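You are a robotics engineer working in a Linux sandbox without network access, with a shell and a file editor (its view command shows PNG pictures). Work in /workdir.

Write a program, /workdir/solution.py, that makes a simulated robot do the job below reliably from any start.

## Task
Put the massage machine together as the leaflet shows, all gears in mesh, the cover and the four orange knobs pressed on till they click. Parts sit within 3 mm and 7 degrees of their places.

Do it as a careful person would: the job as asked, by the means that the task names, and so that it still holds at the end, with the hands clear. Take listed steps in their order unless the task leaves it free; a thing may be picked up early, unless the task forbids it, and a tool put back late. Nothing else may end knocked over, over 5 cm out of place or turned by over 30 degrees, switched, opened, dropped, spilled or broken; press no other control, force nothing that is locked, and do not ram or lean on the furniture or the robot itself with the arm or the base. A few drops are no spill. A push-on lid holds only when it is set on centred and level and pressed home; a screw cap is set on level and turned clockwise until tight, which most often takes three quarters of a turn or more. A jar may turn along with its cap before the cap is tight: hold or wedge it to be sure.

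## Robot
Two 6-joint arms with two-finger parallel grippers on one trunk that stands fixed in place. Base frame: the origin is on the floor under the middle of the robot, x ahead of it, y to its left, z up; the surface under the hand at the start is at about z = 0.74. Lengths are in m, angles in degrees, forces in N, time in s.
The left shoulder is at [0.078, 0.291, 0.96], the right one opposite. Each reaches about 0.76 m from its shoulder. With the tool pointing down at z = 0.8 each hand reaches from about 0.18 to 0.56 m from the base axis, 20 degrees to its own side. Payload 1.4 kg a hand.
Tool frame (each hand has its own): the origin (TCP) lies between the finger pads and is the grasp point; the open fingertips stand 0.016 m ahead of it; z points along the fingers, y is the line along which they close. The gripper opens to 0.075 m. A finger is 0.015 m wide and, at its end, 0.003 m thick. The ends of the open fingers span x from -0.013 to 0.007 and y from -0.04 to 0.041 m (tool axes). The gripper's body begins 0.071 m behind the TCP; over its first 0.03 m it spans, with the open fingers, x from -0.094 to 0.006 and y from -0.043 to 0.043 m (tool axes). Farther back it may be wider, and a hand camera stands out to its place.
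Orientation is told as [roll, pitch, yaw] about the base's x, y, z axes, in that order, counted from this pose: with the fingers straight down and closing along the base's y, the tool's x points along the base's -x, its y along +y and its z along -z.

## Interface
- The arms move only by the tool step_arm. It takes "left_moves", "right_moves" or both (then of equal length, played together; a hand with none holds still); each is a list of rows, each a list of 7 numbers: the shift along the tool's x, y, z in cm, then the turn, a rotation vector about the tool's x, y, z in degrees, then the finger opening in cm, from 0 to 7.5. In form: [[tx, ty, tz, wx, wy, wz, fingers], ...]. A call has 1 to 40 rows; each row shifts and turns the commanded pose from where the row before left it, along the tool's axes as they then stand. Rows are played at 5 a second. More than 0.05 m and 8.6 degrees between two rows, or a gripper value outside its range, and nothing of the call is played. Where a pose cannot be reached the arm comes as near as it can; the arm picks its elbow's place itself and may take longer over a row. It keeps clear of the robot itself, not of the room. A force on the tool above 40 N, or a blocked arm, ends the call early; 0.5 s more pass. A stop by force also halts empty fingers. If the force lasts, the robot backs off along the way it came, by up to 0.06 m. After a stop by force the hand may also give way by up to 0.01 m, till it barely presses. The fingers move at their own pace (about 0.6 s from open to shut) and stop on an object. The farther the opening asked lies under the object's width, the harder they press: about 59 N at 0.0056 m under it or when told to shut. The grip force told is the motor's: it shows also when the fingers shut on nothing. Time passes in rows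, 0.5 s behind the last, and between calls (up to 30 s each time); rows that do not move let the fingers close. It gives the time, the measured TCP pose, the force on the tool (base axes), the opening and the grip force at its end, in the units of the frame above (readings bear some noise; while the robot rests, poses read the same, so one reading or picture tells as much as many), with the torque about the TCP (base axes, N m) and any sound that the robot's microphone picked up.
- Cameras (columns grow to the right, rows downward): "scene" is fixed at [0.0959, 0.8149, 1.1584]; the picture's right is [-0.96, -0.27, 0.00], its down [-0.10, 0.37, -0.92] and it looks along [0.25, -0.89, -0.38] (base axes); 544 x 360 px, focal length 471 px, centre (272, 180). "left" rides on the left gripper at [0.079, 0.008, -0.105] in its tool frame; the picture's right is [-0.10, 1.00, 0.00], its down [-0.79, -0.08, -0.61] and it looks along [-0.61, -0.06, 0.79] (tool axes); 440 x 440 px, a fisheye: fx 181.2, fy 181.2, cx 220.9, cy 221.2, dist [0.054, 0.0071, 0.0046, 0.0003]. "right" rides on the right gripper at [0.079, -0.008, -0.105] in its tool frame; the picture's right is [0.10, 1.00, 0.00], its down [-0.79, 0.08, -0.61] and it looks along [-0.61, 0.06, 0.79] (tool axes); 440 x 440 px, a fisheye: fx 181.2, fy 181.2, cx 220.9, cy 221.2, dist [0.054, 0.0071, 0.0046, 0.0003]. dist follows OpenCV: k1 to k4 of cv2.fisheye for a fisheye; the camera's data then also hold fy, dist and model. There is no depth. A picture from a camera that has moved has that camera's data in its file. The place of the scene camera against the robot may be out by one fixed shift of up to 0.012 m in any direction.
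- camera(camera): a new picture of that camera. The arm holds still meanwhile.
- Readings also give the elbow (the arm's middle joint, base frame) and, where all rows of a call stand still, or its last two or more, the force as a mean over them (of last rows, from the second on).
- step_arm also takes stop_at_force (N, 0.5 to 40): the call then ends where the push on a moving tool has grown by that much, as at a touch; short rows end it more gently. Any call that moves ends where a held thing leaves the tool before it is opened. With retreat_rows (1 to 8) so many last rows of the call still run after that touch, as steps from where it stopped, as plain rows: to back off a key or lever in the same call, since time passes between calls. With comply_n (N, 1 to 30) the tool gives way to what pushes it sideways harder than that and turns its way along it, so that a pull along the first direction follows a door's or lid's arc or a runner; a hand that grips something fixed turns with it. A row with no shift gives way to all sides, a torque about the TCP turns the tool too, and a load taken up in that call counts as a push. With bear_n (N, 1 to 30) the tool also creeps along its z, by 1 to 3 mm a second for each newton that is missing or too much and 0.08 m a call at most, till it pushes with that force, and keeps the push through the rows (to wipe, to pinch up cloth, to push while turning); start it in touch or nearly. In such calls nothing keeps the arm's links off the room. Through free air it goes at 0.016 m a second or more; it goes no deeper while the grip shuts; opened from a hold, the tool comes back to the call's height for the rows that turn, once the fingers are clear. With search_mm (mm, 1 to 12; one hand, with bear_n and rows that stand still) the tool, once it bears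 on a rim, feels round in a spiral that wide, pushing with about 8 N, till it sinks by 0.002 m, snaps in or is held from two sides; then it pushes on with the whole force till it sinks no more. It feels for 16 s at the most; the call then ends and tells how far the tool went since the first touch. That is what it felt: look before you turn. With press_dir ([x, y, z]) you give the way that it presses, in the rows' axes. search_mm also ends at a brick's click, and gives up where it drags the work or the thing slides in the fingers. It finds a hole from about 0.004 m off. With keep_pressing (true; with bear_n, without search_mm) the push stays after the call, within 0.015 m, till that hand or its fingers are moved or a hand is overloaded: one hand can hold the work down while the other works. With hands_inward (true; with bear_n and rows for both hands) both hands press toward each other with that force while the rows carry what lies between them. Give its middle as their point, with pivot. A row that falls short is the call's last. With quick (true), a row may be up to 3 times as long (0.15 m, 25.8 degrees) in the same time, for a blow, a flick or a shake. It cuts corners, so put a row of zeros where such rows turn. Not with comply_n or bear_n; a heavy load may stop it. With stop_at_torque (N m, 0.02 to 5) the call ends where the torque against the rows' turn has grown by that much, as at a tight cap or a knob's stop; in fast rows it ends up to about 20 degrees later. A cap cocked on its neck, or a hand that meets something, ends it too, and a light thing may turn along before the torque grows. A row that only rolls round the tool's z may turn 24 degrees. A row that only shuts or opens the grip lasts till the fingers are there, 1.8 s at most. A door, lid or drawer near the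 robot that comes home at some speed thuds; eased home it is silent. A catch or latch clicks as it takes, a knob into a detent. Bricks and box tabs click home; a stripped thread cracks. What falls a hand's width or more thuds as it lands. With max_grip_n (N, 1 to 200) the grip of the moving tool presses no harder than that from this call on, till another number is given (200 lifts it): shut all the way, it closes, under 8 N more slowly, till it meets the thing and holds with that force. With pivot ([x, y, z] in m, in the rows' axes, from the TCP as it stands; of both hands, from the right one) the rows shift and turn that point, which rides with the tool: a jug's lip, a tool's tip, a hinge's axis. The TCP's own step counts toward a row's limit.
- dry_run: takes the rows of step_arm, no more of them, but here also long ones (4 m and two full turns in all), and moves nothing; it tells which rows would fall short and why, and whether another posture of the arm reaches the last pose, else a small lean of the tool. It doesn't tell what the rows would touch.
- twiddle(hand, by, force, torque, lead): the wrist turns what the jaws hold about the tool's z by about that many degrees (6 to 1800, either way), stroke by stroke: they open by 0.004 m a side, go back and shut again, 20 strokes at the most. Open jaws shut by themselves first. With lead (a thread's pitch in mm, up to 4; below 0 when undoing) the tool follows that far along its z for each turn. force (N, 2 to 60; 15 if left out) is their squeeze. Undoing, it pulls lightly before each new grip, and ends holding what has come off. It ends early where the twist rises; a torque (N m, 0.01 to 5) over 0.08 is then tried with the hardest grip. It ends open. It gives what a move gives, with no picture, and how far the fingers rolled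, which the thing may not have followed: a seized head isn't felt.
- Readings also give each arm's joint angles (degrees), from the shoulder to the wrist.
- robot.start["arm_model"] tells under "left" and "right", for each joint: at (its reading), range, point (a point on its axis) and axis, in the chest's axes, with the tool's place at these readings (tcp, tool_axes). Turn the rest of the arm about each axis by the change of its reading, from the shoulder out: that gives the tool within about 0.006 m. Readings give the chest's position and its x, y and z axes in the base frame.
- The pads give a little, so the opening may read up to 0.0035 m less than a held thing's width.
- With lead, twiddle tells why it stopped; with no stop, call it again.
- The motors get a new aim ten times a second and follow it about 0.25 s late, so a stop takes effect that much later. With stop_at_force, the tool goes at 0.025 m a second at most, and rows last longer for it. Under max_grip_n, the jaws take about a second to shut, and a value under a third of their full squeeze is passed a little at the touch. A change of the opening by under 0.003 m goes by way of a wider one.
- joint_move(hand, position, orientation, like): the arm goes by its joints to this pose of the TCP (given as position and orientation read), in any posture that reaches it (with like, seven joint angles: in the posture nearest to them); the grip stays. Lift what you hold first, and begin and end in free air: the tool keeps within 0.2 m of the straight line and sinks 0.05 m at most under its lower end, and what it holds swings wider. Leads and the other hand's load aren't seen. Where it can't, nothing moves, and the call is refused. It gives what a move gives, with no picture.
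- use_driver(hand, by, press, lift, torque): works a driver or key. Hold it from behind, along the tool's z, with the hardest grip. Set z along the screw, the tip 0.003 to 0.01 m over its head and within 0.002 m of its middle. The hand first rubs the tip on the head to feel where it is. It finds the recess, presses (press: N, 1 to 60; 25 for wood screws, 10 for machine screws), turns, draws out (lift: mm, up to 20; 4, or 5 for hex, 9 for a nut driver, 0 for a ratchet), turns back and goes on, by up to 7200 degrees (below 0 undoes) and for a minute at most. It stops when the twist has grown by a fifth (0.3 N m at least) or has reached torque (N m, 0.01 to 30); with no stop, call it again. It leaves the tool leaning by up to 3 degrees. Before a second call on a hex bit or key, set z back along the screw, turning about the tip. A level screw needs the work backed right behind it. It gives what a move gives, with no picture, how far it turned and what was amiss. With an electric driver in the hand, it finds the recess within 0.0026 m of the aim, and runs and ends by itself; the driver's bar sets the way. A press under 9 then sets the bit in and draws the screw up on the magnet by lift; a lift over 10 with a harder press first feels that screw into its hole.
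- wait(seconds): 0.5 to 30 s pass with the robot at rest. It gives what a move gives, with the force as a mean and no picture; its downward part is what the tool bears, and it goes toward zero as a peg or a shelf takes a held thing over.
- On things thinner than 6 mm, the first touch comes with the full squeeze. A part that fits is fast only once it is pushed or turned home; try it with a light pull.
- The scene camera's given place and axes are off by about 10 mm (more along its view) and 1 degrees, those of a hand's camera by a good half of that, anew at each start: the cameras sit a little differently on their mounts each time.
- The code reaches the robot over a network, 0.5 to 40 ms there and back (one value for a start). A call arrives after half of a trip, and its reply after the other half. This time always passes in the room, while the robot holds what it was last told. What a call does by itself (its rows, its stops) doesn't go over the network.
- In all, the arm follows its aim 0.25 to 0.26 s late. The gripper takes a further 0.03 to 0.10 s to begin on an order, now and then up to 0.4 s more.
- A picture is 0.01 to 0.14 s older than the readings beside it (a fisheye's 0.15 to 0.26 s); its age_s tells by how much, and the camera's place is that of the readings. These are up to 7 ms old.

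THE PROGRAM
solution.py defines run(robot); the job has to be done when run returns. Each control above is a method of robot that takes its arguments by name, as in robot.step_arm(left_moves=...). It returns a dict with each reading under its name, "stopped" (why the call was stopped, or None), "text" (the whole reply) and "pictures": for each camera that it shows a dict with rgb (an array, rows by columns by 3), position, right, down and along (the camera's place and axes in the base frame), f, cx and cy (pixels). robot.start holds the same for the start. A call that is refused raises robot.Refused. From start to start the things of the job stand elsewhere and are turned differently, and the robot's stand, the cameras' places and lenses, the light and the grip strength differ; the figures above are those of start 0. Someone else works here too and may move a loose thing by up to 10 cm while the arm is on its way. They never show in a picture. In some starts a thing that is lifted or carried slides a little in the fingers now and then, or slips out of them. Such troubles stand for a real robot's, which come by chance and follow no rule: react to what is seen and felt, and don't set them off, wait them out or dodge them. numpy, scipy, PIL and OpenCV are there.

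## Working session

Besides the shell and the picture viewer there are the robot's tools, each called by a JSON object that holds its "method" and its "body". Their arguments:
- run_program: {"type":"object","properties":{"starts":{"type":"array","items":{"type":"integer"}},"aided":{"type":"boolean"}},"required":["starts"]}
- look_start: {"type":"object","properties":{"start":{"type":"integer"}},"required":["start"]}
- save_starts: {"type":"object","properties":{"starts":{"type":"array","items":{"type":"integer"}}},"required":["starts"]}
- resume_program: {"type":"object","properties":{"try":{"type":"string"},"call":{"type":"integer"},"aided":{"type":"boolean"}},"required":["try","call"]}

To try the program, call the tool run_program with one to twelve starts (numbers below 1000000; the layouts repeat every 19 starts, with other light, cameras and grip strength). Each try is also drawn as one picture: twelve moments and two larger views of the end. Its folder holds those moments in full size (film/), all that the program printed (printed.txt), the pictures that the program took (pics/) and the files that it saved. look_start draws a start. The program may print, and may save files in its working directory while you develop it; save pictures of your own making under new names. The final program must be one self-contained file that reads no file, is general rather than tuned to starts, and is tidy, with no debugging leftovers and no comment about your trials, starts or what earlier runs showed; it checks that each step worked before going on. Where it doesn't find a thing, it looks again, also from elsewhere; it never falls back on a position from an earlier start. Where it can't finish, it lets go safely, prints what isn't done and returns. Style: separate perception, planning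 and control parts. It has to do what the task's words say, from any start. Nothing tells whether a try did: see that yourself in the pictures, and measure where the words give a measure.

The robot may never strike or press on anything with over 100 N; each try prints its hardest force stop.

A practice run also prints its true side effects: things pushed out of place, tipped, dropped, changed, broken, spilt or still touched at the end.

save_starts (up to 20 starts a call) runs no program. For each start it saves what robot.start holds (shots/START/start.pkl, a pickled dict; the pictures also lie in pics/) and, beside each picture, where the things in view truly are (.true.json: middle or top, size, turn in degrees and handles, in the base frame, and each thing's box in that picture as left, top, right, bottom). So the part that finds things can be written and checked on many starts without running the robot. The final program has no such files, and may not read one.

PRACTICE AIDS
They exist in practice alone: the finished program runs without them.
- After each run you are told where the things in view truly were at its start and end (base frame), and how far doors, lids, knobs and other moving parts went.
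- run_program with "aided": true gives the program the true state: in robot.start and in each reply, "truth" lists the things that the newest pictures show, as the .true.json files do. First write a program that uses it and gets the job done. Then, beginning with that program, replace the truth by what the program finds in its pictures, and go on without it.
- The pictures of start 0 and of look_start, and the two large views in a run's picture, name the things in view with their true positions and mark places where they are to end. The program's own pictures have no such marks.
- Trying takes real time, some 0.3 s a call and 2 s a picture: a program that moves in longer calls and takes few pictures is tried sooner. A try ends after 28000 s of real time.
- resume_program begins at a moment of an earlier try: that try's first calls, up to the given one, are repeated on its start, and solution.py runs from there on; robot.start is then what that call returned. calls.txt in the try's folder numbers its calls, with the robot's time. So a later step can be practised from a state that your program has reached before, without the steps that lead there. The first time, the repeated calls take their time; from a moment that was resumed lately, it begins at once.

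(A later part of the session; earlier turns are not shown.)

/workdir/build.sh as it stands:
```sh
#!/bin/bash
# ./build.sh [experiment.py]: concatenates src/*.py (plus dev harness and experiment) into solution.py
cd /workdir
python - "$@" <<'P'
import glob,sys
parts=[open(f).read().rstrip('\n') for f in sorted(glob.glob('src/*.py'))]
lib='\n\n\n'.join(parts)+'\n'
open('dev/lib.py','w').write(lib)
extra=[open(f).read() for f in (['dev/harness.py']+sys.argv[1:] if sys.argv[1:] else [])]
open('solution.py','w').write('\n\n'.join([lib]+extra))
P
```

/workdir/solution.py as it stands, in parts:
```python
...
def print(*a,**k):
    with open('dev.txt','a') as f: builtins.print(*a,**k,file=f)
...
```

```bash
cd /workdir; grep -E "MEND|SPOIL|TRUE UP|disc turn|Trying|Stopped|SLIDE|PICK knob|Error|snap" runs/050_start193/dev.txt | cut -c1-130
```

```text
SLIDE by [66.5 44.4] at (0, 38) from [303.8  57.1] -86.3
#56 t735 PICK knob right lean -24 heading -0 width 28.6 cost 8.5 
  #65 disc turn 97.5 -> 97.5 true-est [-0.   0.9 -0.2 -0.5  0. ]
  #68 disc turn 97.5 -> 97.5 true-est [-0.   0.9 -0.2 -0.5  0. ]
  #79 t767.0 step_arm {'bear_n': 10} {'heard': 'snap'}
SLIDE by [-56.8 -41.8] at (0, 38) from [360.7  98.9] -85.5
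MEND
TRUE UP at [-89.2   0. ] want 0.0
  #98 disc turn 0.0 -> -0.0 true-est [ 0.1 -1.  -0.2  0.   0. ]
TRUE UP at [ 63.9 -28.8] want 97.5
  #101 disc turn 97.5 -> 85.7 true-est [-0.1 -0.  -0.2  0.3  0. ]
  #112 disc turn 85.7 -> 90.3 true-est [ 0.9  0.9 -0.2 -0.3  0. ]
  #123 disc turn 90.3 -> 96.7 true-est [ 0.9  0.9 -0.2  0.3  0. ]
SPOIL
TRUE UP at [-88.4   6.4] want -12.8
  #126 disc turn -0.0 -> 0.0 true-est [ 0.1 -1.  -0.2 -0.   0. ]
  #137 disc turn 0.0 -> -5.4 true-est [ 0.1 -1.  -0.2  0.4  0. ]
  #148 disc turn -5.4 -> -11.1 true-est [ 0.1 -1.  -0.2  0.1  0. ]
TRUE UP at [ 68.3 -27.8] want 106.2
  #151 disc turn 96.7 -> 98.2 true-est [ 0.9  0.9 -0.2 -0.2  0. ]
  #162 disc turn 98.2 -> 99.5 true-est [ 0.9  0.9 -0.2  0.5  0. ]
  #173 disc turn 99.5 -> 104.7 true-est [ 0.9  0.9 -0.2  0.3  0. ]
MEND
TRUE UP at [-31.1   0. ] want 0.0
  #176 disc turn -11.1 -> -11.0 true-est [ 0.1 -1.  -0.2  0.   0. ]
  #185 disc turn -11.0 -> -6.8 true-est [-0.9  0.1 -0.2  0.8  0. ]
  #196 disc turn -6.8 -> -1.3 true-est [-0.9  0.1 -0.2  0.3  0. ]
TRUE UP at [ 63.9 -28.8] want 97.5
  #199 disc turn 104.7 -> 105.1 true-est [ 0.9  0.9 -0.2 -0.1  0. ]
  #207 disc turn 105.1 -> 101.0 true-est [ 0.9 -0.1 -0.2 -0.   0. ]
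SPOIL
TRUE UP at [-31.6   4.8] want 9.6
  #210 disc turn -1.3 -> -1.1 true-est [-0.9  0.1 -0.2  0.1  0. ]
  #218 disc turn -1.1 -> 0.9 true-est [ 0.1 -1.  -0.2  1.1  0. ]
  #229 disc turn 0.9 -> 9.0 true-est [ 0.1 -1.  -0.2  1.   0. ]
TRUE UP at [ 68.9 -27.6] want 107.6
  #232 disc turn 101.0 -> 100.3 true-est [ 0.9 -0.1 -0.2 -0.3  0. ]
  #240 disc turn 100.3 -> 101.9 true-est [ 0.9  0.9 -0.2  0.1  0. ]
  #251 disc turn 101.9 -> 106.8 true-est [ 0.9  0.9 -0.2  0.2  0. ]
MEND
TRUE UP at [-89.2   0. ] want 0.0
  #254 disc turn 9.0 -> 7.4 true-est [-0.9 -0.9 -0.2  0.6  0. ]
  #262 disc turn 7.4 -> 3.9 true-est [ 0.1  0.  -0.2  0.1  0. ]
TRUE UP at [ 63.9 -28.8] want 97.5
  #265 disc turn 106.8 -> 107.0 true-est [ 0.9  0.9 -0.2  0.   0. ]
  #274 disc turn 107.0 -> 99.7 true-est [ 0.9  0.9 -0.2  0.3  0. ]
SPOIL
TRUE UP at [-88.7   5.1] want -10.0
  #277 disc turn 3.9 -> 3.6 true-est [ 0.1  0.  -0.2  0.4  0. ]
  #285 disc turn 3.6 -> -2.0 true-est [ 0.1 -1.  -0.2  0.   0. ]
  #296 disc turn -2.0 -> -8.5 true-est [ 0.1  0.  -0.2  0.5  0. ]
TRUE UP at [ 69.2 -27.5] want 108.2
  #299 disc turn 99.7 -> 99.9 true-est [ 0.9  0.9 -0.2  0.1  0. ]
  #307 disc turn 99.9 -> 101.8 true-est [ 0.9  0.9 -0.2  0.2  0. ]
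  #318 disc turn 101.8 -> 106.7 true-est [ 0.9  0.9 -0.2  0.3  0. ]
MEND
TRUE UP at [-89.2   0. ] want 0.0
  #321 disc turn -8.5 -> -8.2 true-est [ 0.1  0.  -0.2  0.2  0. ]
  #330 disc turn -8.2 -> -3.5 true-est [ 0.1 -1.  -0.2  0.5  0. ]
TRUE UP at [ 63.9 -28.8] want 97.5
  #333 disc turn 106.7 -> 107.3 true-est [ 0.9  0.9 -0.2 -0.3  0. ]
  #344 disc turn 107.3 -> 101.8 true-est [ 0.9 -0.1 -0.2  0.2  0. ]
  #354 disc turn 101.8 -> 96.3 true-est [-0.1 -0.  -0.2 -0.3  0. ]
```

```bash
cd /workdir; ./build.sh; rm -rf src_v10; cp -r src src_v10; cp solution.py solution_v10_clean.py; awk 'length>120' solution.py; python -m pyflakes solution.py 2>&1 | head; python - <<'E'
import ast,re,collections
s=open('/workdir/solution.py').read();t=ast.parse(s)
names=collections.Counter(re.findall(r'[A-Za-z_]\w*',s))
print([n.name for n in ast.walk(t) if isinstance(n,(ast.FunctionDef,ast.ClassDef)) and names[n.name]<2])
print([n.id for n in ast.walk(t) if isinstance(n,ast.Name) and isinstance(n.ctx,ast.Store) and names[n.id]<2])
print(re.findall(r'open\(|print\(.*',s))
E
diff solution_v9_clean.py solution.py | grep '^>' | cut -c1-125
```

```text
python3.13: No module named pyflakes
['__call__']
[]
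['print(f"Trying again, because {trouble}.")', 'print(f"Could not withdraw fully, because {trouble}.")', 'print(f"Stopped, because {trouble}. Not done: {\', \'.join(job.left_to_do()) or \'the final check\'}.")']
>         way = [between(self.housing, place, share) for share in np.linspace(0.25, 1, 6)]
>         spots = [apply(inv(passed), things)[:, :2] for passed in way]
> SLIDES = (np.vstack([circle(36, count=12), circle(20, count=8)]),  # shifts that leave the machine much in its place ...
>           np.vstack([circle(80, count=16), circle(60, count=12)]))  # ... and longer ones, which have to be undone
> LEANS = np.radians([0, 10, 20, 30, 40, 50, -4, -8, -16, -24, -32])
>     spur = [(x, y, z) for x, z in ((-60, -42), (-70, -49), (-82, -53), (-94, -55)) for y in (0, 10)]
>     finger = np.vstack([edges * (1, 0, 1), np.c_[edges[:, 0], thick, edges[:, 2]], spur])
>     """A hand's way of taking a part to a seat, or first to one of some `stops` on the table.
> 
>     To get under the platform's edge, a hand that leans back comes and goes along its fingers, at a `slant`.
>     """
>         self.slant = np.tan(-lean) if lean < 0 and part.place[0, 3] < 200 else 0
>         return shift(self.slant * higher) @ self.part.place @ flat(0, 0, self.grip.skew, higher) @ inv(self.held())
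>         for slides in SLIDES:
>             stops = [stop for stop in (shift(*by) @ home for by in slides)
>                      if np.linalg.norm((stop - self.scene.housing)[:2, 3]) > 15 and self.scene.can_slide(stop)]
>             eases = [Planner(self.scene.with_machine_at(stop)).ease(parts, seat) for stop in stops]
>             if max(eases, default=0) > 1.3 * self.ease(parts, seat):
>                 return self.sliding(stops[np.argmax(eases)])
>         return []
> 
>     def sliding(self, stop):
>         """Ways of sliding the machine to a stop; there are none if something stands in its way."""
>         grips = BY_HANDLE if self.scene.cover else BY_WALL
>         return self.machine_holds(grips, stop) if self.scene.can_slide(stop) else []
>         for low, slant in ((grasp, plan.slant), (put, 0)):
>             high = self.within_reach(plan.hand, shift(60 * slant, 0, 60) @ low)
>         height = plan.part.kind.solid.height + 22
>         tool = shift(height * plan.slant, 0, height) @ plan.grasp()
>     def rise(self, arm, height, slant=0):
>         """Lifts the hand; at a slant, at least till it is out from under the platform."""
>         height = max(height, 60) if slant else height
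>         arm.straight(self.planner.within_reach(arm.hand, shift(slant * height, 0, height) @ arm.tool))
>             height = (arm.tool - plan.grasp())[2, 3]
>             arm.straight(shift(plan.slant * height, 0, height) @ plan.grasp())
>         self.rise(arm, 30, plan.slant)
>         beyond = 0  # how far the hand aims past that, once the disc has stayed behind
>         for attempt in range(4):
>             miss = wrap(yaw_of(seat.part.place) - yaw_of(seat.drawn), DISC.period)
>             if abs(miss) < 4 * DEG:
>             beyond = np.clip(beyond - 0.7 * miss, -8 * DEG, 8 * DEG) if attempt else 0
>             axle = self.scene.housing @ seat.drawn
>                 arm.trim(axle @ pose(rot_z(beyond)) @ inv(axle) @ plan.grasp(), 0.7)
>             self.rise(arm, 45, plan.slant)
>     def is_aside(self):
>         return self.home is not None and np.linalg.norm((self.scene.housing - self.home)[:2, 3]) > 42
> 
>     def slide_back(self):
>         """Brings the machine home if it has been slid far aside."""
>         if self.is_aside():
>             self.hands.slide(self.choose(self.planner.sliding(self.home), HOUSING))
>         if self.is_aside():
>             raise Trouble("the machine does not slide back")
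> 
>                     self.slide_back()
>         """Lets go of what is still held, leaves the machine in its place and takes both hands away."""
>         parking = [functools.partial(self.hands.park, arm) for arm in self.hands.arms.values()]
>         for action in (self.free_hand, self.slide_back, *parking):
>         print(f"Stopped, because {trouble}. Not done: {', '.join(job.left_to_do()) or 'the final check'}.")
```

{"method": "run_program", "body": {"starts": [205,206,207,208,209,210,211,212,213,214,215,216]}}

```text
start 205: the program ran to its end; ended at 617 s after 397 calls; force stops 0; side effects: none; picture: runs/051_start205/film.png
truly, at the start (base frame, m): machine housing middle [0.461, -0.06, 0.765], turned -90.0 degrees; gear motor middle [0.591, -0.043, 0.76], turned 170.0 degrees; battery pack middle [0.58, -0.231, 0.757], turned -159.0 degrees; idler gear middle [0.519, 0.119, 0.75], turned 52.0 degrees; drive gear middle [0.636, 0.246, 0.761], turned -31.0 degrees; kneading disc middle [0.485, 0.243, 0.751], turned -52.0 degrees; idler gear middle [0.654, -0.216, 0.75], turned 161.0 degrees; drive gear middle [0.594, -0.141, 0.761], turned -89.0 degrees; kneading disc middle [0.355, 0.207, 0.751], turned 82.0 degrees; massage knob middle [0.32, 0.095, 0.753], turned -126.0 degrees; massage knob middle [0.429, 0.099, 0.753], turned -145.0 degrees; massage knob middle [0.339, 0.0, 0.753], turned 105.0 degrees; massage knob middle [0.329, -0.091, 0.753], turned 88.0 degrees; machine cover middle [0.415, -0.318, 0.752], turned 101.0 degrees
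truly, at the end (base frame, m): machine housing middle [0.461, -0.06, 0.765], turned -90.0 degrees; kneading disc middle [0.461, 0.0, 0.809], turned 90.0 degrees; kneading disc middle [0.461, -0.12, 0.809], turned 10.0 degrees; massage knob middle [0.461, -0.028, 0.819], turned -34.0 degrees; massage knob middle [0.461, 0.029, 0.819], turned -133.0 degrees; massage knob middle [0.489, -0.115, 0.819], turned -28.0 degrees; massage knob middle [0.433, -0.125, 0.819], turned 108.0 degrees; machine cover middle [0.461, -0.06, 0.798], turned 90.0 degrees
Trying again, because a part slipped out of the right hand.

start 206: the program ran to its end; ended at 537 s after 363 calls; force stops 0; side effects: none; picture: runs/051_start206/film.png
truly, at the start (base frame, m): machine housing middle [0.411, 0.04, 0.765], turned -90.0 degrees; gear motor middle [0.536, 0.139, 0.76], turned 176.0 degrees; battery pack middle [0.541, -0.297, 0.757], turned -73.0 degrees; idler gear middle [0.494, 0.375, 0.75], turned -165.0 degrees; drive gear middle [0.56, -0.045, 0.761], turned 42.0 degrees; kneading disc middle [0.441, 0.261, 0.751], turned -94.0 degrees; idler gear middle [0.607, -0.179, 0.75], turned 37.0 degrees; drive gear middle [0.702, -0.226, 0.761], turned -135.0 degrees; kneading disc middle [0.32, 0.28, 0.751], turned 32.0 degrees; massage knob middle [0.286, 0.14, 0.753], turned 94.0 degrees; massage knob middle [0.276, 0.076, 0.753], turned -10.0 degrees; massage knob middle [0.285, 0.006, 0.753], turned 101.0 degrees; massage knob middle [0.29, -0.046, 0.753], turned 109.0 degrees; machine cover middle [0.384, -0.173, 0.752], turned -2.0 degrees; green plug middle [0.509, -0.624, 0.748], turned 1.0 degrees; black plug middle [0.593, -0.626, 0.748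], turned 1.0 degrees
truly, at the end (base frame, m): machine housing middle [0.411, 0.04, 0.765], turned -90.0 degrees; kneading disc middle [0.411, -0.021, 0.809], turned 8.0 degrees; kneading disc middle [0.411, 0.101, 0.809], turned 90.0 degrees; massage knob middle [0.411, 0.072, 0.819], turned 154.0 degrees; massage knob middle [0.411, 0.129, 0.819], turned -10.0 degrees; massage knob middle [0.382, -0.024, 0.819], turned -153.0 degrees; massage knob middle [0.439, -0.017, 0.819], turned -100.0 degrees; machine cover middle [0.411, 0.04, 0.798], turned -90.0 degrees; green plug middle [0.509, -0.624, 0.748], turned 1.0 degrees; black plug middle [0.593, -0.626, 0.748], turned 1.0 degrees

start 207: the program ran to its end; ended at 647 s after 413 calls; force stops 0; side effects: none; picture: runs/051_start207/film.png
truly, at the start (base frame, m): machine housing middle [0.468, -0.119, 0.765], turned -89.0 degrees; gear motor middle [0.614, 0.069, 0.76], turned -159.0 degrees; battery pack middle [0.638, -0.268, 0.757], turned -31.0 degrees; idler gear middle [0.55, 0.148, 0.75], turned 29.0 degrees; drive gear middle [0.62, -0.014, 0.761], turned 122.0 degrees; kneading disc middle [0.443, 0.213, 0.751], turned 3.0 degrees; idler gear middle [0.621, -0.399, 0.75], turned -90.0 degrees; drive gear middle [0.614, -0.108, 0.761], turned -90.0 degrees; kneading disc middle [0.38, 0.092, 0.751], turned 163.0 degrees; massage knob middle [0.517, 0.063, 0.753], turned -44.0 degrees; massage knob middle [0.341, -0.01, 0.753], turned -43.0 degrees; massage knob middle [0.328, -0.089, 0.753], turned 74.0 degrees; massage knob middle [0.325, -0.144, 0.753], turned 86.0 degrees; machine cover middle [0.44, -0.336, 0.752], turned 6.0 degrees
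truly, at the end (base frame, m): machine housing middle [0.468, -0.119, 0.765], turned -89.0 degrees; kneading disc middle [0.47, -0.179, 0.809], turned -170.0 degrees; kneading disc middle [0.467, -0.059, 0.809], turned -91.0 degrees; massage knob middle [0.498, -0.174, 0.819], turned -40.0 degrees; massage knob middle [0.466, -0.087, 0.819], turned -85.0 degrees; massage knob middle [0.468, -0.03, 0.819], turned 76.0 degrees; massage knob middle [0.441, -0.184, 0.819], turned 103.0 degrees; machine cover middle [0.468, -0.119, 0.798], turned -89.0 degrees

start 208: the program ran to its end; ended at 518 s after 365 calls; force stops 0; side effects: none; picture: runs/051_start208/film.png
truly, at the start (base frame, m): machine housing middle [0.314, -0.068, 0.765], turned 93.0 degrees; gear motor middle [0.486, -0.006, 0.76], turned -153.0 degrees; battery pack middle [0.489, -0.242, 0.757], turned -84.0 degrees; idler gear middle [0.467, 0.267, 0.75], turned -20.0 degrees; drive gear middle [0.46, 0.139, 0.761], turned 100.0 degrees; kneading disc middle [0.271, 0.135, 0.751], turned 72.0 degrees; idler gear middle [0.477, -0.31, 0.75], turned 46.0 degrees; drive gear middle [0.458, -0.114, 0.761], turned -68.0 degrees; kneading disc middle [0.221, 0.312, 0.751], turned 76.0 degrees; massage knob middle [0.378, 0.257, 0.753], turned 94.0 degrees; massage knob middle [0.174, -0.057, 0.753], turned 94.0 degrees; massage knob middle [0.183, -0.191, 0.753], turned -65.0 degrees; massage knob middle [0.369, 0.113, 0.753], turned 171.0 degrees; machine cover middle [0.298, -0.328, 0.752], turned -5.0 degrees; machine leaflet middle [0.652, -0.034, 0.873], turned -87.0 degrees
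truly, at the end (base frame, m): machine housing middle [0.314, -0.068, 0.765], turned 93.0 degrees; kneading disc middle [0.316, -0.128, 0.809], turned 92.0 degrees; kneading disc middle [0.312, -0.008, 0.809], turned -167.0 degrees; massage knob middle [0.339, -0.001, 0.819], turned 85.0 degrees; massage knob middle [0.315, -0.099, 0.819], turned -172.0 degrees; massage knob middle [0.284, -0.014, 0.819], turned -46.0 degrees; massage knob middle [0.318, -0.156, 0.819], turned -96.0 degrees; machine cover middle [0.314, -0.068, 0.798], turned -88.0 degrees; green plug middle [0.409, -0.674, 0.748], turned 1.0 degrees; black plug middle [0.493, -0.676, 0.748], turned 1.0 degrees

start 209: the program ran to its end; ended at 534 s after 367 calls; force stops 0; side effects: none; picture: runs/051_start209/film.png
truly, at the start (base frame, m): machine housing middle [0.361, 0.04, 0.765], turned -90.0 degrees; gear motor middle [0.522, -0.121, 0.76], turned 42.0 degrees; battery pack middle [0.498, -0.191, 0.757], turned 132.0 degrees; idler gear middle [0.561, 0.234, 0.75], turned -72.0 degrees; drive gear middle [0.439, 0.347, 0.761], turned -103.0 degrees; kneading disc middle [0.424, 0.213, 0.751], turned -93.0 degrees; drive gear middle [0.517, 0.023, 0.761], turned -70.0 degrees; kneading disc middle [0.294, 0.31, 0.751], turned 76.0 degrees; massage knob middle [0.233, 0.223, 0.753], turned 96.0 degrees; massage knob middle [0.247, 0.153, 0.753], turned 87.0 degrees; massage knob middle [0.216, -0.078, 0.753], turned 108.0 degrees; massage knob middle [0.428, -0.14, 0.753], turned 3.0 degrees; machine cover middle [0.303, -0.236, 0.752], turned 100.0 degrees; green plug middle [0.459, -0.624, 0.748], turned 1.0 degrees; black plug middle [0.543, -0.626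, 0.748], turned 1.0 degrees; machine leaflet middle [0.71, 0.09, 0.873], turned -92.0 degrees
truly, at the end (base frame, m): machine housing middle [0.4, 0.027, 0.765], turned -90.0 degrees; kneading disc middle [0.4, -0.034, 0.809], turned -171.0 degrees; kneading disc middle [0.401, 0.086, 0.809], turned 91.0 degrees; massage knob middle [0.401, 0.115, 0.819], turned -69.0 degrees; massage knob middle [0.402, 0.058, 0.819], turned -63.0 degrees; massage knob middle [0.428, -0.029, 0.819], turned 94.0 degrees; massage knob middle [0.371, -0.039, 0.819], turned -70.0 degrees; machine cover middle [0.4, 0.027, 0.798], turned 89.0 degrees; green plug middle [0.459, -0.624, 0.748], turned 1.0 degrees; black plug middle [0.543, -0.626, 0.748], turned 1.0 degrees

start 210: the program ran to its end; ended at 554 s after 359 calls; force stops 0; side effects: none; picture: runs/051_start210/film.png
truly, at the start (base frame, m): machine housing middle [0.455, 0.02, 0.765], turned -90.0 degrees; gear motor middle [0.435, 0.348, 0.76], turned -136.0 degrees; battery pack middle [0.603, -0.156, 0.757], turned -115.0 degrees; idler gear middle [0.576, 0.36, 0.75], turned -84.0 degrees; drive gear middle [0.588, 0.142, 0.761], turned -94.0 degrees; kneading disc middle [0.519, 0.254, 0.751], turned -87.0 degrees; idler gear middle [0.654, -0.265, 0.75], turned -45.0 degrees; drive gear middle [0.587, -0.025, 0.761], turned -91.0 degrees; kneading disc middle [0.405, 0.221, 0.751], turned -99.0 degrees; massage knob middle [0.324, 0.098, 0.753], turned -166.0 degrees; massage knob middle [0.581, 0.073, 0.753], turned 4.0 degrees; massage knob middle [0.309, 0.042, 0.753], turned 154.0 degrees; massage knob middle [0.331, -0.05, 0.753], turned 100.0 degrees; machine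 cover middle [0.432, -0.221, 0.752], turned 166.0 degrees
truly, at the end (base frame, m): machine housing middle [0.455, 0.02, 0.765], turned -90.0 degrees; kneading disc middle [0.455, -0.041, 0.809], turned -174.0 degrees; kneading disc middle [0.455, 0.08, 0.809], turned -90.0 degrees; massage knob middle [0.455, 0.052, 0.819], turned -122.0 degrees; massage knob middle [0.483, -0.038, 0.819], turned 35.0 degrees; massage knob middle [0.455, 0.109, 0.819], turned 3.0 degrees; massage knob middle [0.427, -0.043, 0.819], turned 99.0 degrees; machine cover middle [0.455, 0.02, 0.798], turned 90.0 degrees; green plug middle [0.559, -0.624, 0.748], turned 1.0 degrees

start 211: the program ran to its end; ended at 625 s after 395 calls; force stops 0; side effects: none; picture: runs/051_start211/film.png
truly, at the start (base frame, m): machine housing middle [0.464, -0.048, 0.765], turned -90.0 degrees; gear motor middle [0.588, 0.016, 0.76], turned -130.0 degrees; battery pack middle [0.586, -0.286, 0.757], turned -75.0 degrees; idler gear middle [0.473, 0.248, 0.75], turned 174.0 degrees; drive gear middle [0.604, 0.203, 0.761], turned -63.0 degrees; kneading disc middle [0.488, 0.125, 0.751], turned -90.0 degrees; idler gear middle [0.656, -0.302, 0.75], turned -56.0 degrees; drive gear middle [0.638, -0.111, 0.761], turned 67.0 degrees; kneading disc middle [0.364, 0.248, 0.751], turned 99.0 degrees; massage knob middle [0.328, 0.031, 0.753], turned -59.0 degrees; massage knob middle [0.331, -0.086, 0.753], turned -91.0 degrees; massage knob middle [0.428, -0.243, 0.753], turned -54.0 degrees; massage knob middle [0.413, 0.113, 0.753], turned -169.0 degrees; machine cover middle [0.423, -0.374, 0.752], turned 5.0 degrees
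truly, at the end (base frame, m): machine housing middle [0.464, -0.048, 0.765], turned -90.0 degrees; kneading disc middle [0.464, -0.108, 0.809], turned -169.0 degrees; kneading disc middle [0.464, 0.012, 0.809], turned 90.0 degrees; massage knob middle [0.464, 0.041, 0.819], turned -149.0 degrees; massage knob middle [0.436, -0.114, 0.819], turned -71.0 degrees; massage knob middle [0.464, -0.016, 0.819], turned 34.0 degrees; massage knob middle [0.492, -0.103, 0.819], turned -139.0 degrees; machine cover middle [0.464, -0.048, 0.798], turned 91.0 degrees

start 212: the program ran to its end; ended at 809 s after 493 calls; force stops 0; side effects: none; picture: runs/051_start212/film.png
truly, at the start (base frame, m): machine housing middle [0.312, 0.049, 0.765], turned -88.0 degrees; gear motor middle [0.435, 0.051, 0.76], turned -83.0 degrees; battery pack middle [0.544, -0.244, 0.757], turned -5.0 degrees; idler gear middle [0.474, 0.216, 0.75], turned -73.0 degrees; drive gear middle [0.463, 0.127, 0.761], turned -75.0 degrees; kneading disc middle [0.352, 0.252, 0.751], turned -90.0 degrees; idler gear middle [0.445, -0.233, 0.75], turned -77.0 degrees; drive gear middle [0.458, -0.144, 0.761], turned -114.0 degrees; kneading disc middle [0.225, 0.304, 0.751], turned -17.0 degrees; massage knob middle [0.537, 0.279, 0.753], turned -67.0 degrees; massage knob middle [0.179, 0.14, 0.753], turned 106.0 degrees; massage knob middle [0.206, 0.213, 0.753], turned 65.0 degrees; massage knob middle [0.188, -0.021, 0.753], turned 20.0 degrees; machine cover middle [0.267, -0.185, 0.752], turned 4.0 degrees; machine leaflet middle [0.642, 0.023, 0.873], turned -84.0 degrees
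truly, at the end (base frame, m): machine housing middle [0.311, 0.049, 0.765], turned -88.0 degrees; kneading disc middle [0.309, 0.108, 0.809], turned -86.0 degrees; kneading disc middle [0.313, -0.012, 0.809], turned 11.0 degrees; massage knob middle [0.311, 0.08, 0.819], turned 146.0 degrees; massage knob middle [0.285, -0.017, 0.819], turned -96.0 degrees; massage knob middle [0.341, -0.007, 0.819], turned 69.0 degrees; massage knob middle [0.306, 0.137, 0.819], turned -108.0 degrees; machine cover middle [0.311, 0.049, 0.798], turned -87.0 degrees; green plug middle [0.409, -0.624, 0.748], turned 1.0 degrees; black plug middle [0.493, -0.626, 0.748], turned 1.0 degrees; yellow plug middle [0.579, -0.624, 0.748], turned 179.0 degrees
Trying again, because a part slipped out of the right hand.

start 213: the program ran to its end; ended at 535 s after 367 calls; force stops 0; side effects: none; picture: runs/051_start213/film.png
truly, at the start (base frame, m): machine housing middle [0.409, 0.04, 0.765], turned -89.0 degrees; gear motor middle [0.568, -0.154, 0.76], turned 102.0 degrees; battery pack middle [0.632, -0.214, 0.757], turned -175.0 degrees; idler gear middle [0.41, 0.362, 0.75], turned 154.0 degrees; drive gear middle [0.535, 0.332, 0.761], turned -59.0 degrees; kneading disc middle [0.445, 0.218, 0.751], turned -90.0 degrees; idler gear middle [0.549, -0.1, 0.75], turned -175.0 degrees; drive gear middle [0.55, 0.007, 0.761], turned 110.0 degrees; kneading disc middle [0.33, 0.215, 0.751], turned -87.0 degrees; massage knob middle [0.55, 0.146, 0.753], turned -13.0 degrees; massage knob middle [0.274, 0.11, 0.753], turned 75.0 degrees; massage knob middle [0.282, 0.036, 0.753], turned 95.0 degrees; massage knob middle [0.284, -0.049, 0.753],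 turned 77.0 degrees; machine cover middle [0.384, -0.227, 0.752], turned 83.0 degrees
truly, at the end (base frame, m): machine housing middle [0.409, 0.04, 0.765], turned -89.0 degrees; kneading disc middle [0.41, -0.02, 0.809], turned -173.0 degrees; kneading disc middle [0.409, 0.1, 0.809], turned -87.0 degrees; massage knob middle [0.382, -0.024, 0.819], turned -44.0 degrees; massage knob middle [0.407, 0.129, 0.819], turned 80.0 degrees; massage knob middle [0.41, 0.072, 0.819], turned 157.0 degrees; massage knob middle [0.438, -0.017, 0.819], turned -147.0 degrees; machine cover middle [0.409, 0.04, 0.798], turned 90.0 degrees; green plug middle [0.509, -0.624, 0.748], turned 1.0 degrees; black plug middle [0.593, -0.626, 0.748], turned 1.0 degrees

start 214: the program ran to its end; ended at 534 s after 368 calls; force stops 0; side effects: none; picture: runs/051_start214/film.png
truly, at the start (base frame, m): machine housing middle [0.345, 0.038, 0.765], turned -89.0 degrees; gear motor middle [0.556, 0.249, 0.76], turned 15.0 degrees; battery pack middle [0.552, -0.145, 0.757], turned -63.0 degrees; idler gear middle [0.492, 0.287, 0.75], turned -76.0 degrees; drive gear middle [0.49, 0.115, 0.761], turned -37.0 degrees; kneading disc middle [0.395, 0.309, 0.751], turned 100.0 degrees; idler gear middle [0.511, -0.235, 0.75], turned -158.0 degrees; drive gear middle [0.457, -0.121, 0.761], turned 1.0 degrees; kneading disc middle [0.264, 0.22, 0.751], turned -90.0 degrees; massage knob middle [0.22, 0.142, 0.753], turned 160.0 degrees; massage knob middle [0.262, 0.302, 0.753], turned -34.0 degrees; massage knob middle [0.231, 0.079, 0.753], turned -49.0 degrees; massage knob middle [0.382, 0.213, 0.753], turned -113.0 degrees; machine cover middle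 [0.35, -0.289, 0.752], turned -2.0 degrees; machine leaflet middle [0.699, 0.025, 0.873], turned -93.0 degrees
truly, at the end (base frame, m): machine housing middle [0.345, 0.038, 0.765], turned -89.0 degrees; kneading disc middle [0.346, -0.022, 0.809], turned 9.0 degrees; kneading disc middle [0.345, 0.098, 0.809], turned -87.0 degrees; massage knob middle [0.374, -0.018, 0.819], turned 132.0 degrees; massage knob middle [0.343, 0.126, 0.819], turned -168.0 degrees; massage knob middle [0.318, -0.027, 0.819], turned 162.0 degrees; massage knob middle [0.346, 0.069, 0.819], turned 172.0 degrees; machine cover middle [0.345, 0.038, 0.798], turned -89.0 degrees; green plug middle [0.459, -0.624, 0.748], turned 1.0 degrees; black plug middle [0.543, -0.626, 0.748], turned 1.0 degrees

start 215: the program ran to its end; ended at 640 s after 427 calls; force stops 0; side effects: none; picture: runs/051_start215/film.png
truly, at the start (base frame, m): machine housing middle [0.461, -0.01, 0.765], turned -90.0 degrees; gear motor middle [0.584, 0.042, 0.76], turned -81.0 degrees; battery pack middle [0.647, -0.002, 0.757], turned -110.0 degrees; idler gear middle [0.548, 0.138, 0.75], turned 16.0 degrees; drive gear middle [0.631, 0.133, 0.761], turned -99.0 degrees; kneading disc middle [0.53, 0.233, 0.751], turned 8.0 degrees; idler gear middle [0.607, -0.247, 0.75], turned -40.0 degrees; drive gear middle [0.6, -0.08, 0.761], turned -90.0 degrees; kneading disc middle [0.378, 0.179, 0.751], turned -93.0 degrees; massage knob middle [0.393, 0.257, 0.753], turned -176.0 degrees; massage knob middle [0.345, 0.018, 0.753], turned -24.0 degrees; massage knob middle [0.637, -0.186, 0.753], turned -41.0 degrees; massage knob middle [0.324, -0.108, 0.753], turned -160.0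 degrees; machine cover middle [0.434, -0.29, 0.752], turned -20.0 degrees
truly, at the end (base frame, m): machine housing middle [0.461, -0.01, 0.765], turned -90.0 degrees; kneading disc middle [0.462, -0.069, 0.809], turned 9.0 degrees; kneading disc middle [0.461, 0.051, 0.809], turned -88.0 degrees; massage knob middle [0.462, 0.022, 0.819], turned 110.0 degrees; massage knob middle [0.433, -0.074, 0.819], turned -6.0 degrees; massage knob middle [0.49, -0.065, 0.819], turned -25.0 degrees; massage knob middle [0.46, 0.079, 0.819], turned 65.0 degrees; machine cover middle [0.461, -0.01, 0.798], turned -90.0 degrees; green plug middle [0.559, -0.674, 0.748], turned 1.0 degrees

start 216: the program ran to its end; ended at 700 s after 433 calls; force stops 0; side effects: none; picture: runs/051_start216/film.png
truly, at the start (base frame, m): machine housing middle [0.453, -0.203, 0.765], turned -88.0 degrees; gear motor middle [0.631, 0.106, 0.76], turned 128.0 degrees; battery pack middle [0.611, -0.067, 0.757], turned 3.0 degrees; idler gear middle [0.492, 0.171, 0.75], turned -112.0 degrees; drive gear middle [0.614, 0.015, 0.761], turned 0.0 degrees; kneading disc middle [0.488, 0.025, 0.751], turned -90.0 degrees; idler gear middle [0.595, -0.143, 0.75], turned 126.0 degrees; drive gear middle [0.719, -0.43, 0.761], turned -105.0 degrees; kneading disc middle [0.372, 0.089, 0.751], turned -68.0 degrees; massage knob middle [0.313, -0.175, 0.753], turned 87.0 degrees; massage knob middle [0.398, -0.015, 0.753], turned 37.0 degrees; massage knob middle [0.33, -0.002, 0.753], turned 56.0 degrees; massage knob middle [0.32, -0.119, 0.753], turned -129.0 degrees; machine cover middle [0.474, -0.443, 0.752], turned 171.0 degrees
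truly, at the end (base frame, m): machine housing middle [0.453, -0.203, 0.765], turned -88.0 degrees; gear motor middle [0.48, -0.187, 0.767], turned 74.0 degrees; battery pack middle [0.41, -0.204, 0.764], turned 93.0 degrees; idler gear middle [0.453, -0.218, 0.777], turned 152.0 degrees; drive gear middle [0.455, -0.264, 0.788], turned 11.0 degrees; kneading disc middle [0.455, -0.263, 0.809], turned -169.0 degrees; idler gear middle [0.452, -0.188, 0.777], turned 108.0 degrees; drive gear middle [0.45, -0.143, 0.788], turned 1.0 degrees; kneading disc middle [0.45, -0.143, 0.809], turned 91.0 degrees; massage knob middle [0.427, -0.269, 0.819], turned 31.0 degrees; massage knob middle [0.451, -0.171, 0.819], turned 129.0 degrees; massage knob middle [0.45, -0.114, 0.819], turned 131.0 degrees; massage knob middle [0.483, -0.258, 0.819], turned 129.0 degrees; machine cover middle [0.453, -0.203, 0.798], turned 92.0 degrees
```

```bash
cd /workdir && cmp solution.py solution_v10_clean.py && echo same && wc -l solution.py && python -c "import ast;ast.parse(open('solution.py').read());print('ok')" && grep -n -i -E "truth|open\(|pickle|imwrite|debug|start [0-9]|trial" solution.py | head -20
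```

```text
same
2510 solution.py
ok
```

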